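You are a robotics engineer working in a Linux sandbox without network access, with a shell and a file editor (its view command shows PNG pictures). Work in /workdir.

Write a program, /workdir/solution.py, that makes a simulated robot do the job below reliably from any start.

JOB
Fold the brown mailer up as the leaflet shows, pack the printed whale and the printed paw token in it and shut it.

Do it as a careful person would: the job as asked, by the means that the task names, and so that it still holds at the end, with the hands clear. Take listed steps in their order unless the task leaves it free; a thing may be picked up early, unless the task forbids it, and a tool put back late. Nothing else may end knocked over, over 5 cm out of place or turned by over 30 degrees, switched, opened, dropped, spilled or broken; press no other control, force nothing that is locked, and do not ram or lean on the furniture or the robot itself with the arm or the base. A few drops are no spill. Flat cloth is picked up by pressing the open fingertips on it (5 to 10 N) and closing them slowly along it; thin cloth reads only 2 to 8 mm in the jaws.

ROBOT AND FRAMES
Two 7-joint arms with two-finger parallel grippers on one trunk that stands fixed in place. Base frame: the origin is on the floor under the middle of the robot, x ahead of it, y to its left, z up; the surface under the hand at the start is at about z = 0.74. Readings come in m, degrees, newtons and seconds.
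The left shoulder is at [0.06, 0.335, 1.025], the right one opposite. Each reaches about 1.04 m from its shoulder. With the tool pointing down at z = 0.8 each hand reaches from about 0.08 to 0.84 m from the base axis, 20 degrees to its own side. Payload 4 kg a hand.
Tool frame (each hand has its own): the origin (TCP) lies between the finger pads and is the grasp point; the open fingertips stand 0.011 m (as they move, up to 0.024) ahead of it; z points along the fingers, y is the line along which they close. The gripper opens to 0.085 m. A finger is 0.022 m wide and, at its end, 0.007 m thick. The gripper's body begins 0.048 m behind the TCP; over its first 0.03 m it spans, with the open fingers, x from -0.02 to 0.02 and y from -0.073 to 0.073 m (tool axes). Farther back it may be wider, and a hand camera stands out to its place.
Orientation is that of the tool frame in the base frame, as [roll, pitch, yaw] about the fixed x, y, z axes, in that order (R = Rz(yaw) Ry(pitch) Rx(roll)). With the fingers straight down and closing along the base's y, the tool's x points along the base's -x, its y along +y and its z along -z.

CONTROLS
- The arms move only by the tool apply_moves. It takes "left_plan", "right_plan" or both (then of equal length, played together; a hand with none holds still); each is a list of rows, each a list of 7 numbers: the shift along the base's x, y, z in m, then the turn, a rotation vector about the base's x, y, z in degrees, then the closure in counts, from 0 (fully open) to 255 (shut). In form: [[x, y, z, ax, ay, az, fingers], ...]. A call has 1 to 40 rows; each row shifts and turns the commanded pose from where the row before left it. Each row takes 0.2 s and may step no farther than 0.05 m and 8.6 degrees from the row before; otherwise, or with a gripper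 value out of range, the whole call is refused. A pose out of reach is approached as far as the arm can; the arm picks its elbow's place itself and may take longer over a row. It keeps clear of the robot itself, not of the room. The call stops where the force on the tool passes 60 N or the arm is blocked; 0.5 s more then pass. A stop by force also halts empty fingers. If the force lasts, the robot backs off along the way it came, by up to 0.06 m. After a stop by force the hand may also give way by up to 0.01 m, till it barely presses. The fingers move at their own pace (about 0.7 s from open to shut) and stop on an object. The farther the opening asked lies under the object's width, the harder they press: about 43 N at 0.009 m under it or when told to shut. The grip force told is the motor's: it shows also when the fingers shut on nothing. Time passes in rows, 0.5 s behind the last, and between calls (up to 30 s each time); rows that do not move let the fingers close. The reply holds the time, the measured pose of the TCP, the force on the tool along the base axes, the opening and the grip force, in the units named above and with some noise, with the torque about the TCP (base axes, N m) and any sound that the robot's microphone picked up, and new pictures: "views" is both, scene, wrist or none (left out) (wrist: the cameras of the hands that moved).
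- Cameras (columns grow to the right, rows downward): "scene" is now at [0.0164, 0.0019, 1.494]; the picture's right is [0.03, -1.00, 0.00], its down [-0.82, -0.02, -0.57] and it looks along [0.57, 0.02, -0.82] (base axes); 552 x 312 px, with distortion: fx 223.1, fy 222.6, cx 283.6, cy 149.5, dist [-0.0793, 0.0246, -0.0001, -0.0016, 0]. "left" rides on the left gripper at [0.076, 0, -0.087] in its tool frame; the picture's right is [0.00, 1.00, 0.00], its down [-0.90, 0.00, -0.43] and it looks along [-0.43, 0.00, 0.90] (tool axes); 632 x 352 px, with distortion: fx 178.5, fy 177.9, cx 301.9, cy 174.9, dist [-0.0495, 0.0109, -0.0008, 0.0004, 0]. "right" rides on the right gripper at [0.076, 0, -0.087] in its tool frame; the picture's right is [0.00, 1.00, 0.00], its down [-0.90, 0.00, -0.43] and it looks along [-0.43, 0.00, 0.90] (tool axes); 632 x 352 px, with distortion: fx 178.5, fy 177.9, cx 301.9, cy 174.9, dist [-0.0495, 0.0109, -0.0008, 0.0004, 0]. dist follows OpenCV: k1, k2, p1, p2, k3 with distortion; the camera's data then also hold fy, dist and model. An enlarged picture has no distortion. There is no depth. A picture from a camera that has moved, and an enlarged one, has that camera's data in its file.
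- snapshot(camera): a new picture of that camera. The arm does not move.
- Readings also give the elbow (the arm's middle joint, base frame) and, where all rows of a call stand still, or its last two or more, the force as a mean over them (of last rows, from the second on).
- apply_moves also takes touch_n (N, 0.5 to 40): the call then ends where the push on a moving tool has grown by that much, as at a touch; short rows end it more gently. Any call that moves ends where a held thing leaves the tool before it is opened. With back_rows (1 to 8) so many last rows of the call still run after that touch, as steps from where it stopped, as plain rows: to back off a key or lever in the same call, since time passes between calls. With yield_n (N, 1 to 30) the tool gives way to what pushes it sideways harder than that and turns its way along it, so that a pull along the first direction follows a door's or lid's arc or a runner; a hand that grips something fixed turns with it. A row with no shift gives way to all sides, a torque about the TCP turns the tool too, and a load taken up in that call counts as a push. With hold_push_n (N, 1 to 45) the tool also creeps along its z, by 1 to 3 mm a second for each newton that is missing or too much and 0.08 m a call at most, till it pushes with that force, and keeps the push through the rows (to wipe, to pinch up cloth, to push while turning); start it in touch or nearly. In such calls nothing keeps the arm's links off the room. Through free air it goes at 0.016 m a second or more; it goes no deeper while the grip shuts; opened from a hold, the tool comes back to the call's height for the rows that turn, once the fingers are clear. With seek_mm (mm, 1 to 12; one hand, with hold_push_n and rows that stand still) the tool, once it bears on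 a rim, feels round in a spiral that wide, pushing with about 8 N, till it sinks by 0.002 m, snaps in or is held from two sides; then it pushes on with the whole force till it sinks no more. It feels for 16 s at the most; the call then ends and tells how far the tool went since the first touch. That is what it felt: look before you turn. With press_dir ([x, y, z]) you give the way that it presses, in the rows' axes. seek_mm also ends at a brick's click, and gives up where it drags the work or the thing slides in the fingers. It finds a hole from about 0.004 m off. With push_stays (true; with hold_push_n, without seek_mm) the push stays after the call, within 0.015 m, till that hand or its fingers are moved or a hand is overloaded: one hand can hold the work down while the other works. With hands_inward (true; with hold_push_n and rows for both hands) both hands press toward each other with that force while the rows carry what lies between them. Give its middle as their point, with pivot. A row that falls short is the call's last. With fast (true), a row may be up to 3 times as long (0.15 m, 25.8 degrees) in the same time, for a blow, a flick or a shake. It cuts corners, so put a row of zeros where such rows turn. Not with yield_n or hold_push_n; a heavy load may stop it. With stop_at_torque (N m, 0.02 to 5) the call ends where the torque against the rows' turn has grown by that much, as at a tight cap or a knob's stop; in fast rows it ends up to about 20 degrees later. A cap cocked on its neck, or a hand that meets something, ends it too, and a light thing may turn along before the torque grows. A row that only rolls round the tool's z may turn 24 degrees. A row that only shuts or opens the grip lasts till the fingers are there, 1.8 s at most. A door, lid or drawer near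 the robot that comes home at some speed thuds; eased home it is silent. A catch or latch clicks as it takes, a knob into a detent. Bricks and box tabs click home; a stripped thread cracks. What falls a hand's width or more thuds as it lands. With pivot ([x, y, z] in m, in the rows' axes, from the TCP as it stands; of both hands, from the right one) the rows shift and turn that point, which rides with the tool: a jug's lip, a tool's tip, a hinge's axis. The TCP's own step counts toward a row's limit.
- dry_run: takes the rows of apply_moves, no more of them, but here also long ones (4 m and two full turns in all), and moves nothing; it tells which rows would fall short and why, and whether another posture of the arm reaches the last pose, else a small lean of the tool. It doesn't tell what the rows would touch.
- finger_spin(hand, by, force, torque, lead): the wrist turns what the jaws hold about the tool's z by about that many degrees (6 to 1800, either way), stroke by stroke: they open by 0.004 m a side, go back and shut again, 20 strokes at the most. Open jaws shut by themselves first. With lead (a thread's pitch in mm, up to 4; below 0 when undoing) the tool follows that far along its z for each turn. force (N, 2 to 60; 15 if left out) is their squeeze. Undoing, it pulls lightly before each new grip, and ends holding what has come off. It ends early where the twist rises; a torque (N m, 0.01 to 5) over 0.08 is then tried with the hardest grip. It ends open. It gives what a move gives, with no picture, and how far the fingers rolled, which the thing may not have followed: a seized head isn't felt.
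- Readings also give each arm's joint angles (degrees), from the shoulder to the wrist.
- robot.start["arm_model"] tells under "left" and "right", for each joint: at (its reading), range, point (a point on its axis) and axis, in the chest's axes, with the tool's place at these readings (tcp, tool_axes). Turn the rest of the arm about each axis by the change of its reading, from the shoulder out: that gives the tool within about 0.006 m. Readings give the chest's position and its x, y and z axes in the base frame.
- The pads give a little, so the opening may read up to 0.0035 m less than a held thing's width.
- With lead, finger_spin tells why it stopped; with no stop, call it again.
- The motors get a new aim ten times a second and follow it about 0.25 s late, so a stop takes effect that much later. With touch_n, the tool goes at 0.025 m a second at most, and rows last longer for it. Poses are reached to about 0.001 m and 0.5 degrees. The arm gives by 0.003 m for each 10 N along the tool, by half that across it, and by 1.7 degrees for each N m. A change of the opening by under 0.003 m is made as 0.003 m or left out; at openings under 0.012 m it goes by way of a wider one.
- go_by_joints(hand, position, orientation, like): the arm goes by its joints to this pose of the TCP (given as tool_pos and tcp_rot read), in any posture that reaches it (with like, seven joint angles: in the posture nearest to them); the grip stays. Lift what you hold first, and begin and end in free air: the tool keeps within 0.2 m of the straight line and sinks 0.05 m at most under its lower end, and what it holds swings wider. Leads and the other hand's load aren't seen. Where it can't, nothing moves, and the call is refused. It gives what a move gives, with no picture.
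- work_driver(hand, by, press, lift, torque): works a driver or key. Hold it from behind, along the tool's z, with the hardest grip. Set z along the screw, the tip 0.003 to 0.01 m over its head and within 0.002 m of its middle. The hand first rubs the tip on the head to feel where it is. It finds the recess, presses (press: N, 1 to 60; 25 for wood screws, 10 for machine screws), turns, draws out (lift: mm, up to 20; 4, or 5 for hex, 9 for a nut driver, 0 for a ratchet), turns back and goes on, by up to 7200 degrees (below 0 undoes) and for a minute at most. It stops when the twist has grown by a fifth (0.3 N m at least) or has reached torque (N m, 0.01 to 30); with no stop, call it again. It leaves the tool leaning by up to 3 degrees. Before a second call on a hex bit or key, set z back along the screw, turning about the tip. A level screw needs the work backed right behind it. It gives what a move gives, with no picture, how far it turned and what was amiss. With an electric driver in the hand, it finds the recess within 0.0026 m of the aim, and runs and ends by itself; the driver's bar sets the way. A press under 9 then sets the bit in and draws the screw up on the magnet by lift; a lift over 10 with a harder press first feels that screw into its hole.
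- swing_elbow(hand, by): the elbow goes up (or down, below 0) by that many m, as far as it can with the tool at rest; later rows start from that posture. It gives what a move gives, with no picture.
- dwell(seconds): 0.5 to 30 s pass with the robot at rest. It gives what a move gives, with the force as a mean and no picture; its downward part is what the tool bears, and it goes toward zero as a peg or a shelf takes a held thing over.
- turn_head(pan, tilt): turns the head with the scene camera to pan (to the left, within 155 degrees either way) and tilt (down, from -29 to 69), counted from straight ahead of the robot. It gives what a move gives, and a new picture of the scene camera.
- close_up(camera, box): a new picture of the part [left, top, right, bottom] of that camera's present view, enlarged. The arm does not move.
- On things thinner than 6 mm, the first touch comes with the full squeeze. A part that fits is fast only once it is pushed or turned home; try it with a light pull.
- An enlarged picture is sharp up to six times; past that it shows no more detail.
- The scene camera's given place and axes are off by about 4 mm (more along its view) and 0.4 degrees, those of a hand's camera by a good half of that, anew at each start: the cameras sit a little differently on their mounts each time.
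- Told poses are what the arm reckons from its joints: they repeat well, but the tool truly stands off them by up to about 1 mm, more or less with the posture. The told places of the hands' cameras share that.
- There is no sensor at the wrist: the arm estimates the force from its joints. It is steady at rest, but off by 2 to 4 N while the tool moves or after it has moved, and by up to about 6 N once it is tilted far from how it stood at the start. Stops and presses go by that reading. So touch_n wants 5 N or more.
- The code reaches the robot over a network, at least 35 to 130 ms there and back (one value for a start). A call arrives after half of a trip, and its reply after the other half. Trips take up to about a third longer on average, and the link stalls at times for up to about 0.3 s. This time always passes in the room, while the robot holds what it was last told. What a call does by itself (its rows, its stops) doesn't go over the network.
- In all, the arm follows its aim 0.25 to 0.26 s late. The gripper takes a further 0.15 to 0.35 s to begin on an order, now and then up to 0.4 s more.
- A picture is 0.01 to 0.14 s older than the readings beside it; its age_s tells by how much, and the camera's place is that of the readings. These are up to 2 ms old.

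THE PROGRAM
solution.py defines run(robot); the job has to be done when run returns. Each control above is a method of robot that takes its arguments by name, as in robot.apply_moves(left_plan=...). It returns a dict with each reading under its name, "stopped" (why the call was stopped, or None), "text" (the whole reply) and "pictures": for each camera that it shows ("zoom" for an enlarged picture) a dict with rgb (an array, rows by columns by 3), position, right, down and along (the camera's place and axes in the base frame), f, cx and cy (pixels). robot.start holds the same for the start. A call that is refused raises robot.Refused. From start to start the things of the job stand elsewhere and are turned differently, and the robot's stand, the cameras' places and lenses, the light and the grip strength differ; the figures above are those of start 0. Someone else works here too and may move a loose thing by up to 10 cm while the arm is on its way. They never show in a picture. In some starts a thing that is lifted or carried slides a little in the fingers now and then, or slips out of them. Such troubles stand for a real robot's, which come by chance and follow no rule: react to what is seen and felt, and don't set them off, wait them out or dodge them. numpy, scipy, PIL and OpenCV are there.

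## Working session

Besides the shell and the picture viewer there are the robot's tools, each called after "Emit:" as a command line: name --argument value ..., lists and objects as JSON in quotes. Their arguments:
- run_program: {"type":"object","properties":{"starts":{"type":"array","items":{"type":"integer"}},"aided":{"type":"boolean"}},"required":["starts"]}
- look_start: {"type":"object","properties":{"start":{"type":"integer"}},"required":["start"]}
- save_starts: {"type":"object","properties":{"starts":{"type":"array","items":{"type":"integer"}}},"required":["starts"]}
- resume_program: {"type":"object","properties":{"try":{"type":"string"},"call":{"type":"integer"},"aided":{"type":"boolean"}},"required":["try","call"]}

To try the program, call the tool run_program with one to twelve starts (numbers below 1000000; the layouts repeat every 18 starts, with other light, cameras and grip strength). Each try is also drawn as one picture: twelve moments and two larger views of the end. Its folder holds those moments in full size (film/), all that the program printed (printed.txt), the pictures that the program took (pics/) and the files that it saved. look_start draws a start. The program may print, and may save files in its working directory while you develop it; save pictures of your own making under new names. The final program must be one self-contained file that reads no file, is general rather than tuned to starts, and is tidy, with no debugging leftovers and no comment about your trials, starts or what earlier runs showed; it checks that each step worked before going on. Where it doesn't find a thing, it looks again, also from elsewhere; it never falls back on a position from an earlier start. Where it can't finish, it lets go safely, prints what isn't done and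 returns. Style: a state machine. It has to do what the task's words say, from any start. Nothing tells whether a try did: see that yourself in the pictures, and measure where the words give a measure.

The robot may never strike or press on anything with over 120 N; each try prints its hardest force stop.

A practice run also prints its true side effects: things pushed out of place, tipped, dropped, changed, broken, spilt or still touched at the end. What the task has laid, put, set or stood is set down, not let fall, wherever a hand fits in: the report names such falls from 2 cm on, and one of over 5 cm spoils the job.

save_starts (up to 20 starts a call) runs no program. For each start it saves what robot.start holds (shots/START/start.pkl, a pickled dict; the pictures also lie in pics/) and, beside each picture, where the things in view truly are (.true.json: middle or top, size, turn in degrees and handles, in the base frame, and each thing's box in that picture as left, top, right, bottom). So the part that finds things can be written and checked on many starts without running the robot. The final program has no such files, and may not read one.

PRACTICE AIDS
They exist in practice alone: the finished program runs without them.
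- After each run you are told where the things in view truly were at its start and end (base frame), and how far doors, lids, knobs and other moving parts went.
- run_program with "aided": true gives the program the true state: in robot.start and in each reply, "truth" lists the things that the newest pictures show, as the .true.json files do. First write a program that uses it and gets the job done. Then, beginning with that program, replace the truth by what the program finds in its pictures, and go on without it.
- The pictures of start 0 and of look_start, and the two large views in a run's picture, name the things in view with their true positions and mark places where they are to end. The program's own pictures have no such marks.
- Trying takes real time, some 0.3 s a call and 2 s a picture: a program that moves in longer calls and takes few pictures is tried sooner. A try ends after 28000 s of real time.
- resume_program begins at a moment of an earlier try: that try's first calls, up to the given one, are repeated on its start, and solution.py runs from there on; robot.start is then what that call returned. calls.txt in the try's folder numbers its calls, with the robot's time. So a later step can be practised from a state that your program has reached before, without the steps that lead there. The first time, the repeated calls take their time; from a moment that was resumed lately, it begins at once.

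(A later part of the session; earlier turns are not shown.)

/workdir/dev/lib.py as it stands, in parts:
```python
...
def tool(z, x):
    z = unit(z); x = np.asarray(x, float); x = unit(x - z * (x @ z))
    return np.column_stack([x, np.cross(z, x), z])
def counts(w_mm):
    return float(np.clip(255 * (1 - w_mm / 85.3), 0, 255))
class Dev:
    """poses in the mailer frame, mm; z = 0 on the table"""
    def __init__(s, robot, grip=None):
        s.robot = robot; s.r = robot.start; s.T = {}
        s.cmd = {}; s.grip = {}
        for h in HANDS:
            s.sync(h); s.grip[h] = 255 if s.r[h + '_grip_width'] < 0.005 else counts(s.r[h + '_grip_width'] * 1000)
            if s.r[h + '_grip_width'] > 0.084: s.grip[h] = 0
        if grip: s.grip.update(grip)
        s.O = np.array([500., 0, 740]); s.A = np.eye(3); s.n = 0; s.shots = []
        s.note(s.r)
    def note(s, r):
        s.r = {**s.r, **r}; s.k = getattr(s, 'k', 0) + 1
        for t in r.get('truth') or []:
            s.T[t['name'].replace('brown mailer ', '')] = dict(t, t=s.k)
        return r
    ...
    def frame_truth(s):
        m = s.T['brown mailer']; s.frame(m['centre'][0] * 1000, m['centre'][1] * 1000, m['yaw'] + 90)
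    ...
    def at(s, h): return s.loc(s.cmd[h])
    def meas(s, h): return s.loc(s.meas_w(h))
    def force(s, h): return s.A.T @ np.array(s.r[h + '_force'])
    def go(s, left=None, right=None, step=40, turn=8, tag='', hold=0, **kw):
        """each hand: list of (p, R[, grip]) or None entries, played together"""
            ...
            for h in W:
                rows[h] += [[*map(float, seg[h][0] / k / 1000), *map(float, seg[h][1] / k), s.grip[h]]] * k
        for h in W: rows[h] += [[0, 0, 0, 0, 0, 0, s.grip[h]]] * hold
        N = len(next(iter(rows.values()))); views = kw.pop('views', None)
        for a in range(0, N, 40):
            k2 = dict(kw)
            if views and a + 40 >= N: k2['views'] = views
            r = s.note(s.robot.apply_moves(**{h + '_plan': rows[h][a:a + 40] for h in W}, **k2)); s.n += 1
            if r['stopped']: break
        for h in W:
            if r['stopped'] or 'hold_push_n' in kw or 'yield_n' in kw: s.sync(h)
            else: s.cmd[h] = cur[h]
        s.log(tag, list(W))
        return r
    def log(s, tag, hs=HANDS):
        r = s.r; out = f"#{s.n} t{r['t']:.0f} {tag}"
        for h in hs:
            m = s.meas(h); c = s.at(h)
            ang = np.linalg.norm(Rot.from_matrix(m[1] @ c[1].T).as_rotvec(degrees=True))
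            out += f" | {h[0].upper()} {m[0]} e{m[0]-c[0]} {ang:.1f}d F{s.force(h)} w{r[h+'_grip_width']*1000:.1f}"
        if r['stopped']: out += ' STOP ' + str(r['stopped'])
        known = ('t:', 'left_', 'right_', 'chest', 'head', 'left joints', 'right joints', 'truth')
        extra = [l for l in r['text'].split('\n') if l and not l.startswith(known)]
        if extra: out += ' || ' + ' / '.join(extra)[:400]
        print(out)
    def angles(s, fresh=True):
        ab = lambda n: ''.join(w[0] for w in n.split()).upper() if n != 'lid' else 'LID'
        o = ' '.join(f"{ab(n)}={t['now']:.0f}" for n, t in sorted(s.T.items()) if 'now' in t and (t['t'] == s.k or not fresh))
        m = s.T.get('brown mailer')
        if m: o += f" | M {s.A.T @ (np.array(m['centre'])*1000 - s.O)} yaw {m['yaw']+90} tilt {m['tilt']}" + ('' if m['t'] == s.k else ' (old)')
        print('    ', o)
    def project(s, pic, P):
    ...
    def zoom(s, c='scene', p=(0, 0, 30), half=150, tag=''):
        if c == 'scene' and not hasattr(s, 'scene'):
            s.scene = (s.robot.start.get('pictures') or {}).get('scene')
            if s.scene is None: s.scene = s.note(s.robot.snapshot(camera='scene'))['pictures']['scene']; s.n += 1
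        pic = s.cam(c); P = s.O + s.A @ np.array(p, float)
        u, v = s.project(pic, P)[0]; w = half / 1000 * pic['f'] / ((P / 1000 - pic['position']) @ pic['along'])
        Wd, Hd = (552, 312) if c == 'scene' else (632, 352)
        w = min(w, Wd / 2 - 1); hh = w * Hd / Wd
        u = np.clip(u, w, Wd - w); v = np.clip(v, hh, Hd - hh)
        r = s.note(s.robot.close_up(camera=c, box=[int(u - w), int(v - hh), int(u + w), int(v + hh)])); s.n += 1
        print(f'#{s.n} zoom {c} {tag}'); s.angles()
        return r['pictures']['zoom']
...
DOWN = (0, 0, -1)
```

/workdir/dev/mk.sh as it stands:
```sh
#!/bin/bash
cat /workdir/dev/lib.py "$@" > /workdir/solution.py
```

View /workdir/tmp/a.png

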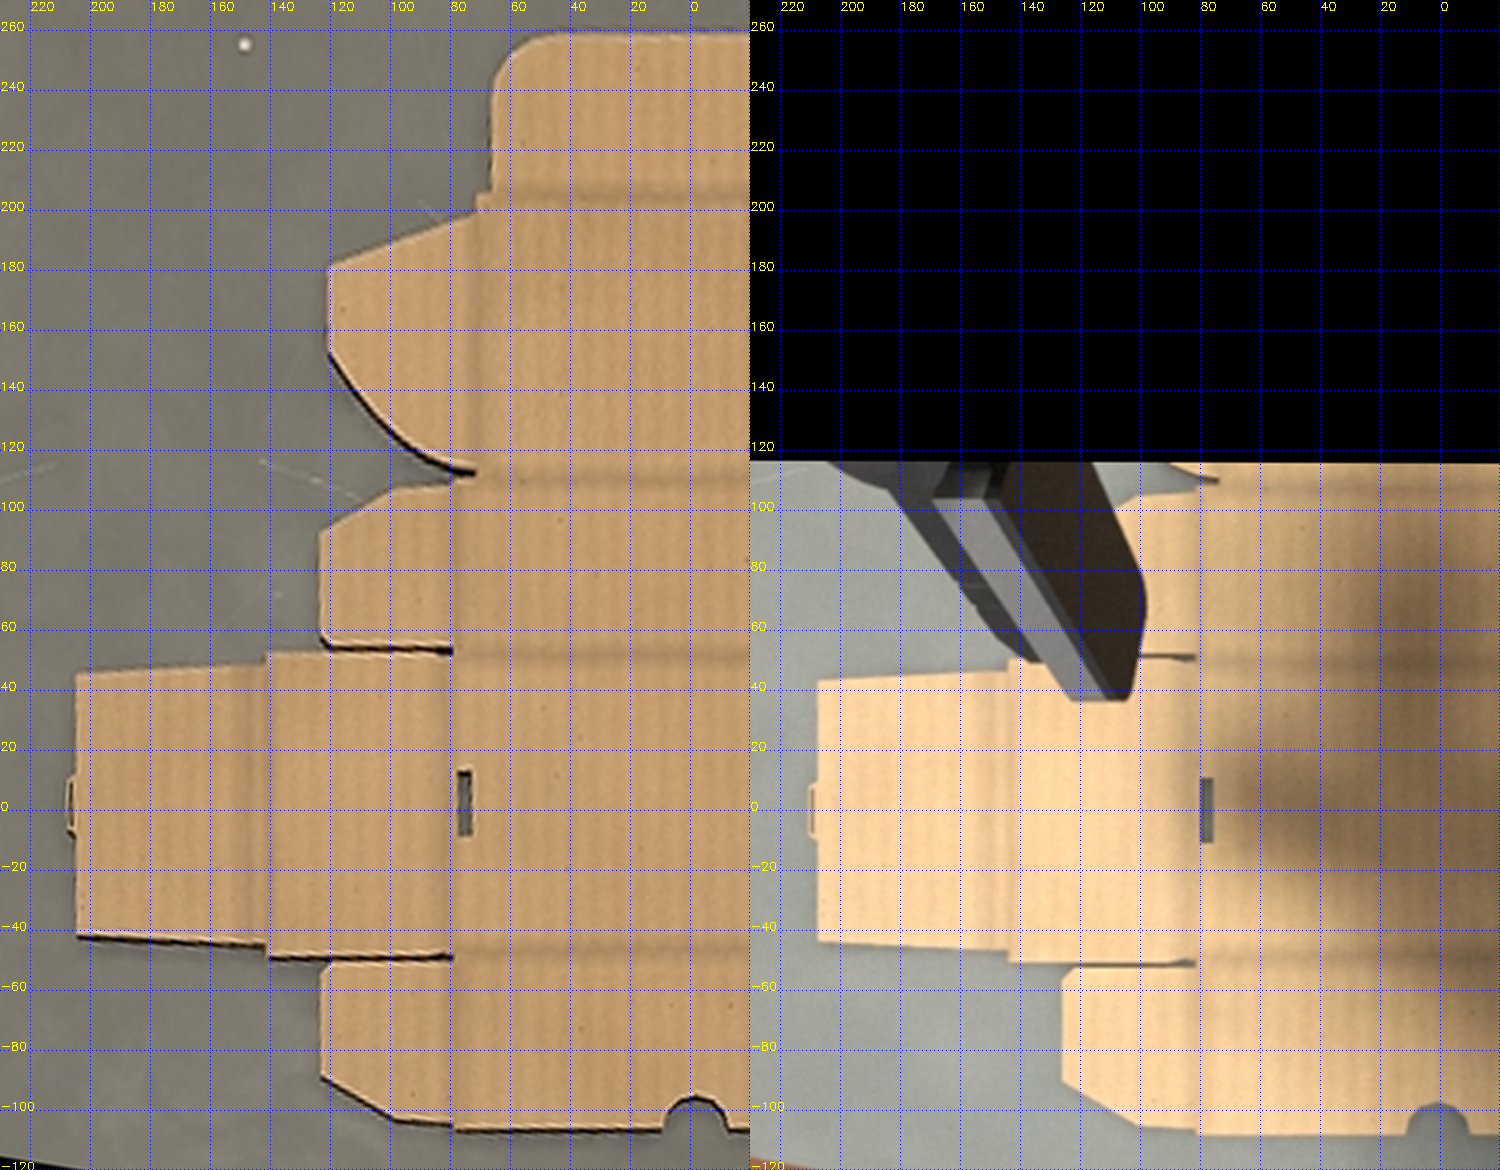

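```bash
cd /workdir; python3 - <<'EOF'
s=open('dev/lib.py').read()
s=s.replace("""            if r['stopped']: break
        for h in W:
            if r['stopped'] or""","""            short = 'out of reach' in r['text'] or 'short by' in r['text']
            if r['stopped'] or short: break
        for h in W:
            if r['stopped'] or short or""")
s=s.replace("        print(out)\n","        print(out)\n        if 'truth' in s.last and s.verbose: s.angles()\n")
s=s.replace("s.r = {**s.r, **r};","s.r = {**s.r, **r}; s.last = r;")
s=s.replace("class Dev:\n","class Dev:\n    verbose = True\n")
s=s.replace("{ab(n)}={t['now']:.0f}\" for n, t in sorted(s.T.items()) if 'now' in t and","{ab(n)}={t['now']:.0f}\" for n, t in sorted(s.T.items()) if 'now' in t and abs(t['now']) >= 0.5 and")
s+='''
def ahead(w): return 11 + np.sqrt(56.4 ** 2 - (w / 2 - 5.5) ** 2) - 42.9
def tip(p, R, w=0, off=(0, 0, 0)):
    """pose whose fingertip end centre (+off, tool axes) is at p"""
    return (np.asarray(p, float) - R @ (np.array([0, 0, ahead(w)]) + off), R, counts(w))
def cs(a): return np.cos(np.radians(a)), np.sin(np.radians(a))
'''
open('dev/lib.py','w').write(s)
EOF
cat > dev/e2.py <<'EOF'
def run(robot):
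    d = Dev(robot); d.frame_truth()
    HL = tool((-0.25,-0.55,-0.8), (-1,0,0))
    RR = tool(DOWN, (-1,0,0))
    d.go(left=tip((25,50,120),HL), right=tip((-125,-40,120),RR), tag='over')
    d.go(left=tip((25,50,12),HL), right=tip((-125,-40,8),RR), tag='low', hold=2)
    d.go(right=tip((-125,-40,-5),RR), step=1, touch_n=6, tag='touch table')
    d.go(right=(None,None), hold=3, tag='rest')
    d.go(right=tip((-125,-40,1),RR), hold=2, tag='up')
    d.go(left=tip((25,50,-5),HL), step=1, touch_n=6, tag='touch card')
    d.go(left=(None,None), hold=6, hold_push_n=12, push_stays=True, tag='hold')
    d.zoom('scene',(-40,0,20),150)
    for k in range(5):
        d.go(right=tip((-120+k*1.0,-40,0.6),RR), hold=2, tag='in')
    r=56.5
    for a in (4,8,15,25):
        c,s=cs(a)
        d.go(right=tip((-49-r*c-11,-40,0.6+r*s),RR), step=1.5, hold=2, tag=f'arc {a}', views='scene')
    d.zoom('scene',(-40,0,20),150)
    d.zoom('right',(-80,-30,20),100)
EOF
dev/mk.sh dev/e2.py
```

```text
(no output)
```

Emit:
run_program --starts '[0]' --aided true

```text
start 0: the program ran to its end; ended at 28 s after 19 calls; force stops 0; side effects: order box is still touched; picture: runs/005_start0/film.png
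truly, at the start (base frame, m): brown mailer middle [0.54, -0.032, 0.741], turned -79.0 degrees; printed whale middle [0.546, 0.302, 0.748], turned 154.0 degrees; brown mailer inside top [0.544, -0.031, 0.743], turned -79.0 degrees; printed paw token middle [0.565, -0.351, 0.748], turned -108.0 degrees; brown mailer left inner wall middle [0.506, 0.142, 0.741], turned to -0.0 degrees (shut 90.0, open 0.0); brown mailer right front ear middle [0.484, -0.146, 0.741], turned to -0.0 degrees (shut 90.0, open 0.0); brown mailer right inner wall middle [0.575, -0.206, 0.741], turned to -0.0 degrees (shut 90.0, open 0.0); brown mailer right wall top middle [0.569, -0.175, 0.741], turned to -0.0 degrees (shut 90.0, open 0.0); brown mailer left wall top middle [0.512, 0.111, 0.741], turned to -0.0 degrees (shut 90.0, open 0.0); brown mailer left front ear middle [0.445, 0.052, 0.741], turned to -0.0 degrees (shut 90.0, open 0.0); brown mailer right outer wall middle [0.562, -0.143, 0.741], turned to -0.0 degrees (shut 90.0, open 0.0); brown mailer left outer wall middle [0.518, 0.079, 0.741], turned to -0.0 degrees (shut 90.0, open 0.0); brown mailer left back ear middle [0.596, 0.082, 0.741], turned to 0.0 degrees (shut 90.0, open 0.0); brown mailer right back ear middle [0.635, -0.116, 0.741], turned to 0.0 degrees (shut 90.0, open 0.0); brown mailer front wall middle [0.464, -0.047, 0.741], turned to 0.0 degrees (shut 90.0, open 0.0); shipping box middle [0.688, -0.338, 0.77], turned 87.0 degrees
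truly, at the end (base frame, m): brown mailer middle [0.543, -0.034, 0.741], turned -78.0 degrees; printed whale middle [0.546, 0.302, 0.748], turned 154.0 degrees; brown mailer inside top [0.547, -0.033, 0.743], turned -78.0 degrees; printed paw token middle [0.565, -0.351, 0.748], turned -108.0 degrees; brown mailer left outer wall middle [0.519, 0.076, 0.742], turned to 0.0 degrees (shut 90.0, open 0.0); brown mailer left back ear middle [0.596, 0.081, 0.742], turned to 0.0 degrees (shut 90.0, open 0.0); brown mailer front wall middle [0.467, -0.051, 0.742], turned to 1.3 degrees (shut 90.0, open 0.0); brown mailer back wall middle [0.62, -0.018, 0.741], turned to 0.0 degrees (shut 90.0, open 0.0); brown mailer right front ear middle [0.489, -0.15, 0.742], turned to 0.0 degrees (shut 90.0, open 0.0); brown mailer left wall top middle [0.512, 0.108, 0.742], turned to -0.0 degrees (shut 90.0, open 0.0); brown mailer left front ear middle [0.446, 0.048, 0.742], turned to 0.0 degrees (shut 90.0, open 0.0); brown mailer left inner wall middle [0.505, 0.139, 0.742], turned to -0.0 degrees (shut 90.0, open 0.0); brown mailer left lid wing middle [0.675, 0.09, 0.742], turned to 0.0 degrees (shut 90.0, open 0.0); brown mailer lid middle [0.695, -0.001, 0.741], turned to 0.0 degrees (shut 90.0, open 0.0); brown mailer right outer wall middle [0.567, -0.145, 0.742], turned to -0.0 degrees (shut 90.0, open 0.0); brown mailer right wall top middle [0.574, -0.177, 0.742], turned to 0.0 degrees (shut 90.0, open 0.0)
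truly, parts that move: brown mailer left inner wall turns from 90 (shut) to 0 (open) degrees: -0 at the start, -0 to -0 on the way, -0 at the end; brown mailer right front ear turns from 90 (shut) to 0 (open) degrees: -0 at the start, -0 to -0 on the way, 0 at the end; brown mailer right inner wall turns from 90 (shut) to 0 (open) degrees: -0 at the start, -0 to -0 on the way, -0 at the end; brown mailer right wall top turns from 90 (shut) to 0 (open) degrees: -0 at the start, -0 to -0 on the way, 0 at the end; brown mailer left wall top turns from 90 (shut) to 0 (open) degrees: -0 at the start, -0 to -0 on the way, -0 at the end; brown mailer left front ear turns from 90 (shut) to 0 (open) degrees: -0 at the start, -0 to -0 on the way, 0 at the end; brown mailer right outer wall turns from 90 (shut) to 0 (open) degrees: -0 at the start, -0 to -0 on the way, -0 at the end; brown mailer left outer wall turns from 90 (shut) to 0 (open) degrees: -0 at the start, -0 to -0 on the way, 0 at the end
ped in row 13 (right hand): the force on the tool changed by as much as was asked; the commanded pose now lies on the row's line, as far along as the tool got || stopped in row 13 (right hand): the force on the tool changed by as much as was asked; the commanded pose now lies on the row's line, as far along as the tool got
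      | M [0. 0. 1.] yaw 11.0 tilt 0
#4 t8 rest | R [-125.4  -40.4   23.9] e[ 0.1 -0.1  0. ] 0.1d F[-0.2  1.7  1.1] w0.0
      | M [0. 0. 1.] yaw 11.0 tilt 0
#5 t10 up | R [-124.8  -40.    25.2] e[ 0.2 -0.  -0. ] 0.3d F[1.  1.1 0. ] w0.0
      | M [0. 0. 1.] yaw 11.0 tilt 0
#6 t12 touch card | L [30.6 63.5 27.3] e[0. 0. 0.] 0.0d F[2.4 2.4 4.4] w0.0 STOP stopped in row 8 (left hand): the force on the tool changed by as much as was asked; the commanded pose now lies on the row's line, as far along as the tool got || stopped in row 8 (left hand): the force on the tool changed by as much as was asked; the commanded pose now lies on the row's line, as far along as the tool got
      | M [0. 0. 1.] yaw 11.0 tilt 0
#7 t14 hold | L [30.8 62.  26. ] e[0. 0. 0.] 0.0d F[1.9 6.  9.9] w0.0
      | M [ 0.8 -1.2  1. ] yaw 11.0 tilt 0
#8 zoom scene 
      | M [ 0.8 -1.2  1. ] yaw 11.0 tilt 0
#9 t15 in | R [-120.2  -39.1   24.3] e[-0.2  0.9 -0.5] 0.3d F[1.2 0.5 0.6] w0.0
      | M [ 0.8 -1.2  1. ] yaw 11.0 tilt 0
#10 t16 in | R [-119.2  -39.6   24.5] e[-0.2  0.4 -0.3] 0.3d F[0.2 0.9 0.5] w0.0
      | M [ 0.8 -1.2  1. ] yaw 11.0 tilt 0
#11 t18 in | R [-118.3  -39.6   24.7] e[-0.3  0.4 -0.1] 0.3d F[-0.8  0.9  0.5] w0.0
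      | M [ 0.8 -1.2  1. ] yaw 11.0 tilt 0
#12 t19 in | R [-117.9  -39.9   24.8] e[-0.9  0.1 -0. ] 0.4d F[-1.6  0.4  0.7] w0.0
      | M [ 0.6 -2.2  1. ] yaw 11.0 tilt 0
#13 t20 in | R [-116.3  -39.5   24.9] e[-0.3  0.5  0.1] 0.4d F[-2.8  0.6  0.2] w0.0
      | M [ 1.6 -2.3  1. ] yaw 12.0 tilt 0
#14 t22 arc 4 | R [-115.8  -39.8   28.5] e[ 0.5  0.2 -0.3] 0.3d F[ 0.  -0.5 -1.2] w0.0
     FW=1 | M [ 2.6 -2.5  1. ] yaw 12.0 tilt 0
#15 t23 arc 8 | R [-115.9  -39.6   33. ] e[0.1 0.4 0.3] 0.3d F[-0.  -0.2 -1.8] w0.0
     FW=1 | M [ 2.6 -2.5  1. ] yaw 12.0 tilt 0
#16 t25 arc 15 | R [-114.1  -40.    39.5] e[0.5 0.  0. ] 0.3d F[-0.  -0.2 -1.6] w0.0
     FW=1 | M [ 2.6 -2.5  1. ] yaw 12.0 tilt 0
#17 t28 arc 25 | R [-110.4  -39.4   48.6] e[ 0.8  0.6 -0.1] 0.3d F[-0.4 -0.4 -0.1] w0.0
     FW=1 | M [ 2.6 -2.5  1. ] yaw 12.0 tilt 0
#18 zoom scene 
     FW=1 | M [ 2.6 -2.5  1. ] yaw 12.0 tilt 0
#19 zoom right 
     FW=1 | M [ 2.6 -2.5  1. ] yaw 12.0 tilt 0
```

```bash
cd /workdir; dev/sheet.py last 2 1 -2
```

```text
/workdir/runs/005_start0 2
```

View /workdir/tmp/sheet.png

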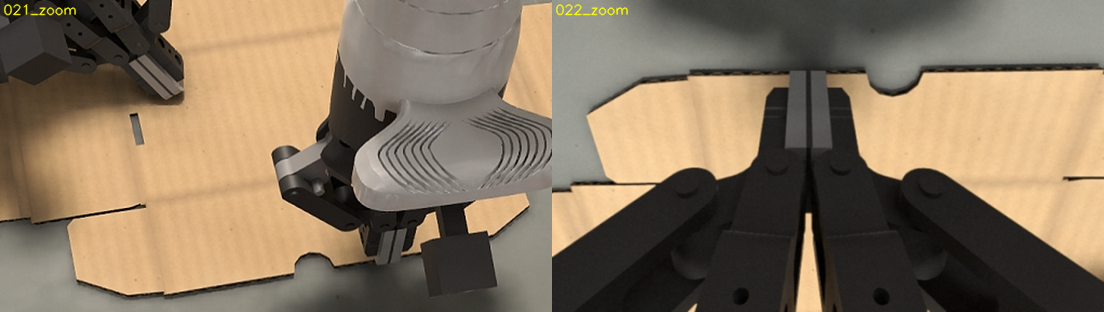

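```bash
cd /workdir; python3 - <<'EOF'
s=open('dev/lib.py').read()
s=s.replace("""        if r['stopped']: out += ' STOP ' + str(r['stopped'])
        known = (""","""        if r['stopped']: out += ' STOP ' + ('touch' if 'as much as was asked' in r['stopped'] else str(r['stopped'])[:150])
        known = ('stopped in', """)
s=s.replace("""        print(out)
        if 'truth' in s.last and s.verbose: s.angles()""","""        print(out, end='' if 'truth' in s.last and s.verbose else '\\n')
        if 'truth' in s.last and s.verbose: s.angles()""")
s=s.replace("print('    ', o)","print('  >', o)").replace("print(f'#{s.n} zoom {c} {tag}')","print(f'#{s.n} zoom {c} {tag}', end='')")
open('dev/lib.py','w').write(s)
EOF
cat > dev/e3.py <<'EOF'
def run(robot):
    d = Dev(robot); d.frame_truth()
    HL = tool((0,-0.64,-0.77), (0,-1,0))
    RR = tool(DOWN, (-1,0,0))
    d.go(left=tip((10,30,120),HL,60), right=tip((-125,-25,120),RR), tag='over')
    d.go(left=tip((10,30,16),HL,60), right=tip((-122,-25,5),RR), tag='low', hold=2)
    d.go(left=tip((10,30,-5),HL,60), step=1, touch_n=6, tag='touch card')
    d.go(left=(None,None), hold=8, hold_push_n=25, press_dir=[0,0,-1], push_stays=True, tag='hold')
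    d.zoom('scene',(-40,0,20),150)
    d.go(right=tip((-121,-25,0.6),RR), hold=2, tag='in')
    d.go(right=tip((-116.5,-25,0.6),RR), hold=2, step=1, tag='in')
    r=55.5
    for a in (3,6,10,15,25,35):
        c,s=cs(a); r-=0.3
        d.go(right=tip((-49-r*c-11,-25,0.6+r*s),RR), step=1.5, tag=f'arc {a}')
    d.zoom('scene',(-40,0,20),150)
    d.zoom('right',(-80,-30,20),100)
EOF
dev/mk.sh dev/e3.py
```

```text
(no output)
```

Emit:
run_program --starts '[0]' --aided true

```text
start 0: the program ran to its end; ended at 23 s after 15 calls; force stops 0; side effects: order box is still touched; picture: runs/006_start0/film.png
truly, at the start (base frame, m): brown mailer middle [0.54, -0.032, 0.741], turned -79.0 degrees; printed whale middle [0.546, 0.302, 0.748], turned 154.0 degrees; brown mailer inside top [0.544, -0.031, 0.743], turned -79.0 degrees; printed paw token middle [0.565, -0.351, 0.748], turned -108.0 degrees; brown mailer left inner wall middle [0.506, 0.142, 0.741], turned to -0.0 degrees (shut 90.0, open 0.0); brown mailer right front ear middle [0.484, -0.146, 0.741], turned to -0.0 degrees (shut 90.0, open 0.0); brown mailer right inner wall middle [0.575, -0.206, 0.741], turned to -0.0 degrees (shut 90.0, open 0.0); brown mailer right wall top middle [0.569, -0.175, 0.741], turned to -0.0 degrees (shut 90.0, open 0.0); brown mailer left wall top middle [0.512, 0.111, 0.741], turned to -0.0 degrees (shut 90.0, open 0.0); brown mailer left front ear middle [0.445, 0.052, 0.741], turned to -0.0 degrees (shut 90.0, open 0.0); brown mailer right outer wall middle [0.562, -0.143, 0.741], turned to -0.0 degrees (shut 90.0, open 0.0); brown mailer left outer wall middle [0.518, 0.079, 0.741], turned to -0.0 degrees (shut 90.0, open 0.0); brown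 mailer left back ear middle [0.596, 0.082, 0.741], turned to 0.0 degrees (shut 90.0, open 0.0); brown mailer right back ear middle [0.635, -0.116, 0.741], turned to 0.0 degrees (shut 90.0, open 0.0); brown mailer front wall middle [0.464, -0.047, 0.741], turned to 0.0 degrees (shut 90.0, open 0.0); shipping box middle [0.688, -0.338, 0.77], turned 87.0 degrees
truly, at the end (base frame, m): brown mailer middle [0.541, -0.032, 0.741], turned -79.0 degrees; printed whale middle [0.546, 0.302, 0.748], turned 154.0 degrees; brown mailer inside top [0.545, -0.031, 0.743], turned -79.0 degrees; printed paw token middle [0.565, -0.351, 0.748], turned -108.0 degrees; brown mailer front wall middle [0.465, -0.048, 0.742], turned to 0.9 degrees (shut 90.0, open 0.0); brown mailer left outer wall middle [0.519, 0.079, 0.742], turned to 0.0 degrees (shut 90.0, open 0.0); brown mailer back wall middle [0.618, -0.017, 0.741], turned to 0.0 degrees (shut 90.0, open 0.0); brown mailer left back ear middle [0.597, 0.082, 0.742], turned to 0.0 degrees (shut 90.0, open 0.0); brown mailer right front ear middle [0.486, -0.147, 0.742], turned to 0.0 degrees (shut 90.0, open 0.0); brown mailer left wall top middle [0.512, 0.111, 0.742], turned to -0.0 degrees (shut 90.0, open 0.0); brown mailer left front ear middle [0.446, 0.052, 0.742], turned to 0.0 degrees (shut 90.0, open 0.0); brown mailer left inner wall middle [0.506, 0.142, 0.742], turned to -0.0 degrees (shut 90.0, open 0.0); brown mailer right outer wall middle [0.564, -0.143, 0.742], turned to 0.0 degrees (shut 90.0, open 0.0); brown mailer lid middle [0.694, -0.001, 0.741], turned to -0.0 degrees (shut 90.0, open 0.0); brown mailer left lid wing middle [0.675, 0.09, 0.742], turned to 0.0 degrees (shut 90.0, open 0.0); brown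 mailer right back ear middle [0.637, -0.116, 0.742], turned to 0.0 degrees (shut 90.0, open 0.0)
truly, parts that move: brown mailer left inner wall turns from 90 (shut) to 0 (open) degrees: -0 at the start, -0 to -0 on the way, -0 at the end; brown mailer right front ear turns from 90 (shut) to 0 (open) degrees: -0 at the start, -0 to -0 on the way, 0 at the end; brown mailer right inner wall turns from 90 (shut) to 0 (open) degrees: -0 at the start, -0 to -0 on the way, -0 at the end; brown mailer right wall top turns from 90 (shut) to 0 (open) degrees: -0 at the start, -0 to -0 on the way, -0 at the end; brown mailer left wall top turns from 90 (shut) to 0 (open) degrees: -0 at the start, -0 to -0 on the way, -0 at the end; brown mailer left front ear turns from 90 (shut) to 0 (open) degrees: -0 at the start, -0 to -0 on the way, 0 at the end; brown mailer right outer wall turns from 90 (shut) to 0 (open) degrees: -0 at the start, -0 to -0 on the way, 0 at the end; brown mailer left outer wall turns from 90 (shut) to 0 (open) degrees: -0 at the start, -0 to -0 on the way, 0 at the end
#1 t4 over | L [ 10.4  41.7 135.2] e[ 0.4 -0.4  0.7] 0.3d F[1.7 2.7 1.1] w60.5 | R [-124.6  -25.4  144.8] e[ 0.4 -0.4  0.6] 0.2d F[0.1 1.1 0.9] w0.0  >  | M [0. 0. 1.] yaw 11.0 tilt 0
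#2 t5 low | L [ 9.7 41.2 30.8] e[-0.3 -0.9  0.3] 0.2d F[-0.3  2.9  1.5] w60.5 | R [-121.6  -25.5   29.6] e[ 0.4 -0.5  0.4] 0.1d F[-0.2  1.9 -0.8] w0.0  >  | M [0. 0. 1.] yaw 11.0 tilt 0
#3 t8 touch card | L [10.4 41.2 25.4] e[0. 0. 0.] 0.0d F[1.4 2.7 3. ] w60.5 STOP touch  >  | M [0. 0. 2.] yaw 11.0 tilt 0
#4 t10 hold | L [11.3 40.8 24.4] e[0. 0. 0.] 0.0d F[-0.8  7.5 24.3] w61.9  >  | M [ 1.  -0.2  1. ] yaw 11.0 tilt 0
#5 zoom scene   >  | M [ 1.  -0.2  1. ] yaw 11.0 tilt 0
#6 t12 in | R [-120.2  -25.5   25.1] e[ 0.8 -0.5  0.3] 0.1d F[-1.3  1.3 -0.1] w0.0  >  | M [ 1.  -0.2  1. ] yaw 11.0 tilt 0
#7 t14 in | R [-118.4  -25.8   25.4] e[-1.9 -0.8  0.6] 0.3d F[-6.4 -0.7  1.4] w0.0  >  | M [ 1.  -0.2  1. ] yaw 11.0 tilt 0
#8 t15 arc 3 | R [-117.7  -24.7   27.3] e[-2.6  0.3 -0.4] 0.4d F[-5.7 -0.2 -0.3] w0.0  > FW=1 | M [ 1.  -0.2  1. ] yaw 11.0 tilt 0
#9 t16 arc 6 | R [-114.   -24.9   30.9] e[0.6 0.1 0.3] 0.1d F[-0.1  1.1 -0.5] w0.0  > FW=1 | M [ 1.  -0.2  1. ] yaw 11.0 tilt 0
#10 t17 arc 10 | R [-112.9  -25.3   34.2] e[ 0.9 -0.3 -0.1] 0.1d F[-0.5  1.   0.1] w0.0  > FW=1 | M [ 1.  -0.2  1. ] yaw 11.0 tilt 0
#11 t18 arc 15 | R [-111.7  -25.3   39.2] e[ 0.8 -0.3  0.3] 0.1d F[0.3 0.8 0.2] w0.0  > FW=1 | M [ 1.  -0.2  1. ] yaw 11.0 tilt 0
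#12 t20 arc 25 | R [-107.9  -25.3   48.1] e[ 1.  -0.3  0.4] 0.1d F[-1.1  0.4 -0.7] w0.0  > FW=1 | M [ 1.  -0.2  1. ] yaw 11.0 tilt 0
#13 t22 arc 35 | R [-102.8  -25.9   56. ] e[ 1.2 -0.9  0.4] 0.1d F[ 0.1 -1.2 -0.3] w0.0  > FW=1 | M [ 1.  -0.2  1. ] yaw 11.0 tilt 0
#14 zoom scene   > FW=1 | M [ 1.  -0.2  1. ] yaw 11.0 tilt 0
#15 zoom right   > FW=1 | M [ 1.  -0.2  1. ] yaw 11.0 tilt 0
```

```bash
cd /workdir; sed -i "s/{t\['now'\]:.0f}/{t['now']:.1f}/; s/abs(t\['now'\]) >= 0.5/abs(t['now']) >= 0.3/" dev/lib.py
cat > dev/e4.py <<'EOF'
def run(robot):
    d = Dev(robot); d.frame_truth(); d.verbose=False
    HL = tool((0,-0.64,-0.77), (0,-1,0))
    d.go(left=tip((0,55,120),HL,70), right=tip((-125,-45,120),tool(DOWN,(-1,0,0))), tag='over')
    d.go(left=tip((0,55,16),HL,70), tag='low', hold=2)
    d.go(left=tip((0,55,-5),HL,70), step=1, touch_n=6, tag='touch card')
    d.go(left=(None,None), hold=8, hold_push_n=30, press_dir=[0,0,-1], push_stays=True, tag='hold')
    d.zoom('scene',(-40,0,20),150)
    import io, contextlib
    def trial(face, tilt, push, z0=-0.7, step=1.5):
        c,s=cs(tilt); z=(s,0,-c)
        if face=='side': R=tool(z,(-1,0,0)); w=0; off=(-11,0,0)
        else:
            R=tool(z,(0,1,0)); sg=np.sign(R[0,1])
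            w,off=(0,(0,7*sg,0)) if face=='back' else (85,(0,-42.6*sg,0))
        m=d.T['brown mailer']; e=-107.5+(d.A.T@(np.array(m['centre'])*1000-d.O))[0]
        lead={'side':22,'back':14,'pad':7}[face]*max(s,0)
        P=lambda u,zz: tip((u,-45,zz+lead),R,w,off)
        with contextlib.redirect_stdout(io.StringIO()):
            d.go(right=(d.at('right')[0]+(0,0,20),None))
            d.go(right=P(e-5,40)); d.go(right=P(e-5,6),hold=2)
            d.go(right=[P(e-3,z0),P(e+push,z0)],step=1.5)
        f=d.force('right'); er=d.meas('right')[0]-d.at('right')[0]; o=[]
        for aa in ((1,2,3,4),(6,8,10,12,14)):
            with contextlib.redirect_stdout(io.StringIO()):
                d.go(right=[P(e+push+58.5*(1-cs(a)[0]),z0+58.5*cs(a)[1]) for a in aa],step=step*2)
            o.append((d.T['front wall']['now'], d.force('right')))
        with contextlib.redirect_stdout(io.StringIO()):
            d.go(right=P(e-8,16),hold=2)
        print(face,tilt,push,z0,'F',f,'e',er,o,'after',d.T['front wall']['now'],'edge',round(e,1))
        return d.T['front wall']['now']>3
    for a in [('side',0,1.5),('side',0,3),('back',0,1.5),('back',0,3),('back',4,2),('back',4,5),('pad',4,1.5),('pad',4,3),('pad',8,3),('pad',4,6)]:
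        if trial(*a): break
    d.zoom('scene',(-40,0,20),150)
EOF
dev/mk.sh dev/e4.py
```

```text
(no output)
```

Emit:
run_program --starts '[0]' --aided true

```text
start 0: the program ran to its end; ended at 110 s after 76 calls; force stops 0; side effects: order box is still touched; picture: runs/007_start0/film.png
truly, at the start (base frame, m): brown mailer middle [0.54, -0.032, 0.741], turned -79.0 degrees; printed whale middle [0.546, 0.302, 0.748], turned 154.0 degrees; brown mailer inside top [0.544, -0.031, 0.743], turned -79.0 degrees; printed paw token middle [0.565, -0.351, 0.748], turned -108.0 degrees; brown mailer left inner wall middle [0.506, 0.142, 0.741], turned to -0.0 degrees (shut 90.0, open 0.0); brown mailer right front ear middle [0.484, -0.146, 0.741], turned to -0.0 degrees (shut 90.0, open 0.0); brown mailer right inner wall middle [0.575, -0.206, 0.741], turned to -0.0 degrees (shut 90.0, open 0.0); brown mailer right wall top middle [0.569, -0.175, 0.741], turned to -0.0 degrees (shut 90.0, open 0.0); brown mailer left wall top middle [0.512, 0.111, 0.741], turned to -0.0 degrees (shut 90.0, open 0.0); brown mailer left front ear middle [0.445, 0.052, 0.741], turned to -0.0 degrees (shut 90.0, open 0.0); brown mailer right outer wall middle [0.562, -0.143, 0.741], turned to -0.0 degrees (shut 90.0, open 0.0); brown mailer left outer wall middle [0.518, 0.079, 0.741], turned to -0.0 degrees (shut 90.0, open 0.0); brown mailer left back ear middle [0.596, 0.082, 0.741], turned to 0.0 degrees (shut 90.0, open 0.0); brown mailer right back ear middle [0.635, -0.116, 0.741], turned to 0.0 degrees (shut 90.0, open 0.0); brown mailer front wall middle [0.464, -0.047, 0.741], turned to 0.0 degrees (shut 90.0, open 0.0); shipping box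 middle [0.688, -0.338, 0.77], turned 87.0 degrees
truly, at the end (base frame, m): brown mailer middle [0.544, -0.033, 0.741], turned -78.0 degrees; printed whale middle [0.546, 0.302, 0.748], turned 154.0 degrees; brown mailer inside top [0.548, -0.032, 0.743], turned -78.0 degrees; printed paw token middle [0.565, -0.351, 0.748], turned -108.0 degrees; brown mailer front wall middle [0.467, -0.049, 0.742], turned to 0.0 degrees (shut 90.0, open 0.0); brown mailer left outer wall middle [0.52, 0.078, 0.742], turned to 0.0 degrees (shut 90.0, open 0.0); brown mailer right front ear middle [0.49, -0.148, 0.742], turned to 0.0 degrees (shut 90.0, open 0.0); brown mailer left wall top middle [0.513, 0.11, 0.742], turned to -0.0 degrees (shut 90.0, open 0.0); brown mailer left back ear middle [0.598, 0.083, 0.742], turned to 0.0 degrees (shut 90.0, open 0.0); brown mailer left front ear middle [0.447, 0.05, 0.742], turned to 0.0 degrees (shut 90.0, open 0.0); brown mailer back wall middle [0.621, -0.016, 0.741], turned to -0.0 degrees (shut 90.0, open 0.0); brown mailer right outer wall middle [0.567, -0.143, 0.742], turned to 0.0 degrees (shut 90.0, open 0.0); brown mailer left inner wall middle [0.506, 0.141, 0.742], turned to -0.0 degrees (shut 90.0, open 0.0); brown mailer right wall top middle [0.574, -0.175, 0.742], turned to 0.0 degrees (shut 90.0, open 0.0); brown mailer right inner wall middle [0.581, -0.206, 0.742], turned to 0.0 degrees (shut 90.0, open 0.0); brown mailer left lid wing middle [0.676, 0.091, 0.742], turned to 0.0 degrees (shut 90.0, open 0.0)
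truly, parts that move: brown mailer left inner wall turns from 90 (shut) to 0 (open) degrees: -0 at the start, -0 to -0 on the way, -0 at the end; brown mailer right front ear turns from 90 (shut) to 0 (open) degrees: -0 at the start, -0 to -0 on the way, 0 at the end; brown mailer right inner wall turns from 90 (shut) to 0 (open) degrees: -0 at the start, -0 to -0 on the way, 0 at the end; brown mailer right wall top turns from 90 (shut) to 0 (open) degrees: -0 at the start, -0 to -0 on the way, 0 at the end; brown mailer left wall top turns from 90 (shut) to 0 (open) degrees: -0 at the start, -0 to -0 on the way, -0 at the end; brown mailer left front ear turns from 90 (shut) to 0 (open) degrees: -0 at the start, -0 to -0 on the way, 0 at the end; brown mailer right outer wall turns from 90 (shut) to 0 (open) degrees: -0 at the start, -0 to -0 on the way, 0 at the end; brown mailer left outer wall turns from 90 (shut) to 0 (open) degrees: -0 at the start, -0 to -0 on the way, 0 at the end
#1 t3 over | L [  0.3  64.7 132. ] e[ 0.3 -0.6 -0.4] 0.5d F[2.2 2.3 0.8] w70.6 | R [-125.4  -45.2  144.2] e[-0.4 -0.2 -0. ] 0.1d F[0.  1.1 1.3] w0.0
#2 t5 low | L [ 0.6 64.4 28.2] e[ 0.6 -1.  -0.2] 0.2d F[0.6 2.2 2.7] w70.6
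#3 t8 touch card | L [ 0.9 64.9 23.4] e[0. 0. 0.] 0.0d F[0.9 2.  3.1] w70.6 STOP touch
#4 t10 hold | L [ 1.3 64.  21.9] e[0. 0. 0.] 0.0d F[-1.3  8.  30.3] w73.1
#5 zoom scene   >  | M [ 1.  -0.2  1. ] yaw 11.0 tilt 0
side 0 1.5 -0.7 F [-2.2  0.2  0.8] e [-2.1 -0.4  0.8] [(2.3, array([-1.2,  0.6,  0.5])), (1.3, array([ 1.5,  1.1, -0.3]))] after 1.3 edge -106.5
side 0 3 -0.7 F [-4.1  1.9  1. ] e [-3.4  0.4  0.6] [(3.3, array([-3.8,  1. , -0.1])), (0.9, array([-0.3,  0.1, -0.2]))] after 0.9 edge -106.5
back 0 1.5 -0.7 F [-3.8  0.   2.1] e [-0.6  0.1  0.5] [(3.6, array([-3.6, -0.2,  0.1])), (0.5, array([-2. ,  0.9, -0.1]))] after 0.5 edge -106.5
back 0 3 -0.7 F [-3.8 -0.1  2.4] e [-1.9  0.3  0.4] [(3.1, array([-3.6, -0.7, -0.3])), (0.0, array([ 0.4, -0.2,  1.3]))] after 0.0 edge -106.5
back 4 2 -0.7 F [-3.7  0.6  3.2] e [0.3 0.6 2.4] [(0.0, array([-1.9,  0.2, -0.3])), (0.0, array([-0.6, -0.4, -0.6]))] after 0.0 edge -105.5
back 4 5 -0.7 F [-3.7 -1.1  6.8] e [-0.7  1.2  2. ] [(0.0, array([-0.2, -0.6,  0. ])), (0.0, array([ 0.1,  0.3, -0.4]))] after 0.0 edge -105.7
pad 4 1.5 -0.7 F [-3.6 -1.1  6.7] e [-2.   1.   0.1] [(1.8, array([-2. , -0.6,  0.5])), (0.4, array([ 0.1, -1. , -1.1]))] after 0.4 edge -105.7
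pad 4 3 -0.7 F [-5.4 -0.9  5. ] e [-3.4  1.  -0. ] [(1.8, array([-4.7, -1. , -0.1])), (10.8, array([-6.1, -0.8, -1.5]))] after 0.0 edge -105.7
pad 8 3 -0.7 F [-4.9  0.4  2.1] e [-2.6  1.  -0.1] [(1.7, array([-5.9,  0.3, -0.2])), (10.9, array([-4. ,  0.7, -2.8]))] after 0.0 edge -105.7
pad 4 6 -0.7 F [-9.9 -1.3  5.3] e [-4.8  1.4 -0.1] [(1.2, array([-7.3, -1.1, -0.2])), (10.2, array([-7.3,  0.4, -1.2]))] after 0.0 edge -105.7
#76 zoom scene   >  | M [ 3.7 -1.7  1. ] yaw 12.0 tilt 0
```

```bash
cd /workdir; cat > dev/e5.py <<'EOF'
def run(robot):
    d = Dev(robot); d.frame_truth(); d.verbose=False
    HL = tool((0,-0.7,-0.7), (0,-1,0))
    c,s=cs(5); R=tool((s,0,-c),(0,1,0)); sg=np.sign(R[0,1])
    P=lambda u,zz,R=R: tip((u,-45,zz+.6),R,85,(0,-42.6*sg,0))
    d.go(left=tip((0,55,120),HL,70), right=P(-115,120), tag='over')
    d.go(left=tip((0,55,16),HL,70), right=P(-113,6), tag='low', hold=2)
    d.go(left=tip((0,55,-5),HL,70), step=1, touch_n=6, tag='touch card')
    d.go(left=(None,None), hold=8, hold_push_n=25, press_dir=[0,0,-1], push_stays=True, tag='hold')
    d.zoom('scene',(-40,0,20),150); d.verbose=True
    e=-106.5; push=3.5; z0=-.5
    d.go(right=[P(e-3,z0),P(e+push,z0)],step=1.5,tag='in')
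    arc=lambda a: P(e+push+58.5*(1-cs(a)[0]),z0+58.5*cs(a)[1])
    d.go(right=[arc(a) for a in (1,2,4,6,9,12,16,20)],tag='20')
    d.go(right=[arc(a) for a in (24,28,32)],tag='32')
    d.go(right=[arc(a) for a in (36,40,45)],tag='45')
    d.zoom('right',(-80,-30,20),100)
    d.go(right=P(-115,40),tag='off',hold=2)
    d.go(right=P(-115,40),tag='wait',hold=20)
    d.go(right=P(-115,3),tag='down')
    for u,z in ((-100,8),(-85,18),(-70,25),(-60,25),(-50.5,25)):
        d.go(right=P(u,z),step=4,tag=f'push {u}',hold=3)
    d.go(right=P(-110,25),step=15,tag='off',hold=2)
    d.go(right=P(-110,25),tag='wait',hold=20)
    d.zoom('scene',(-40,0,20),150)
EOF
dev/mk.sh dev/e5.py
```

```text
(no output)
```

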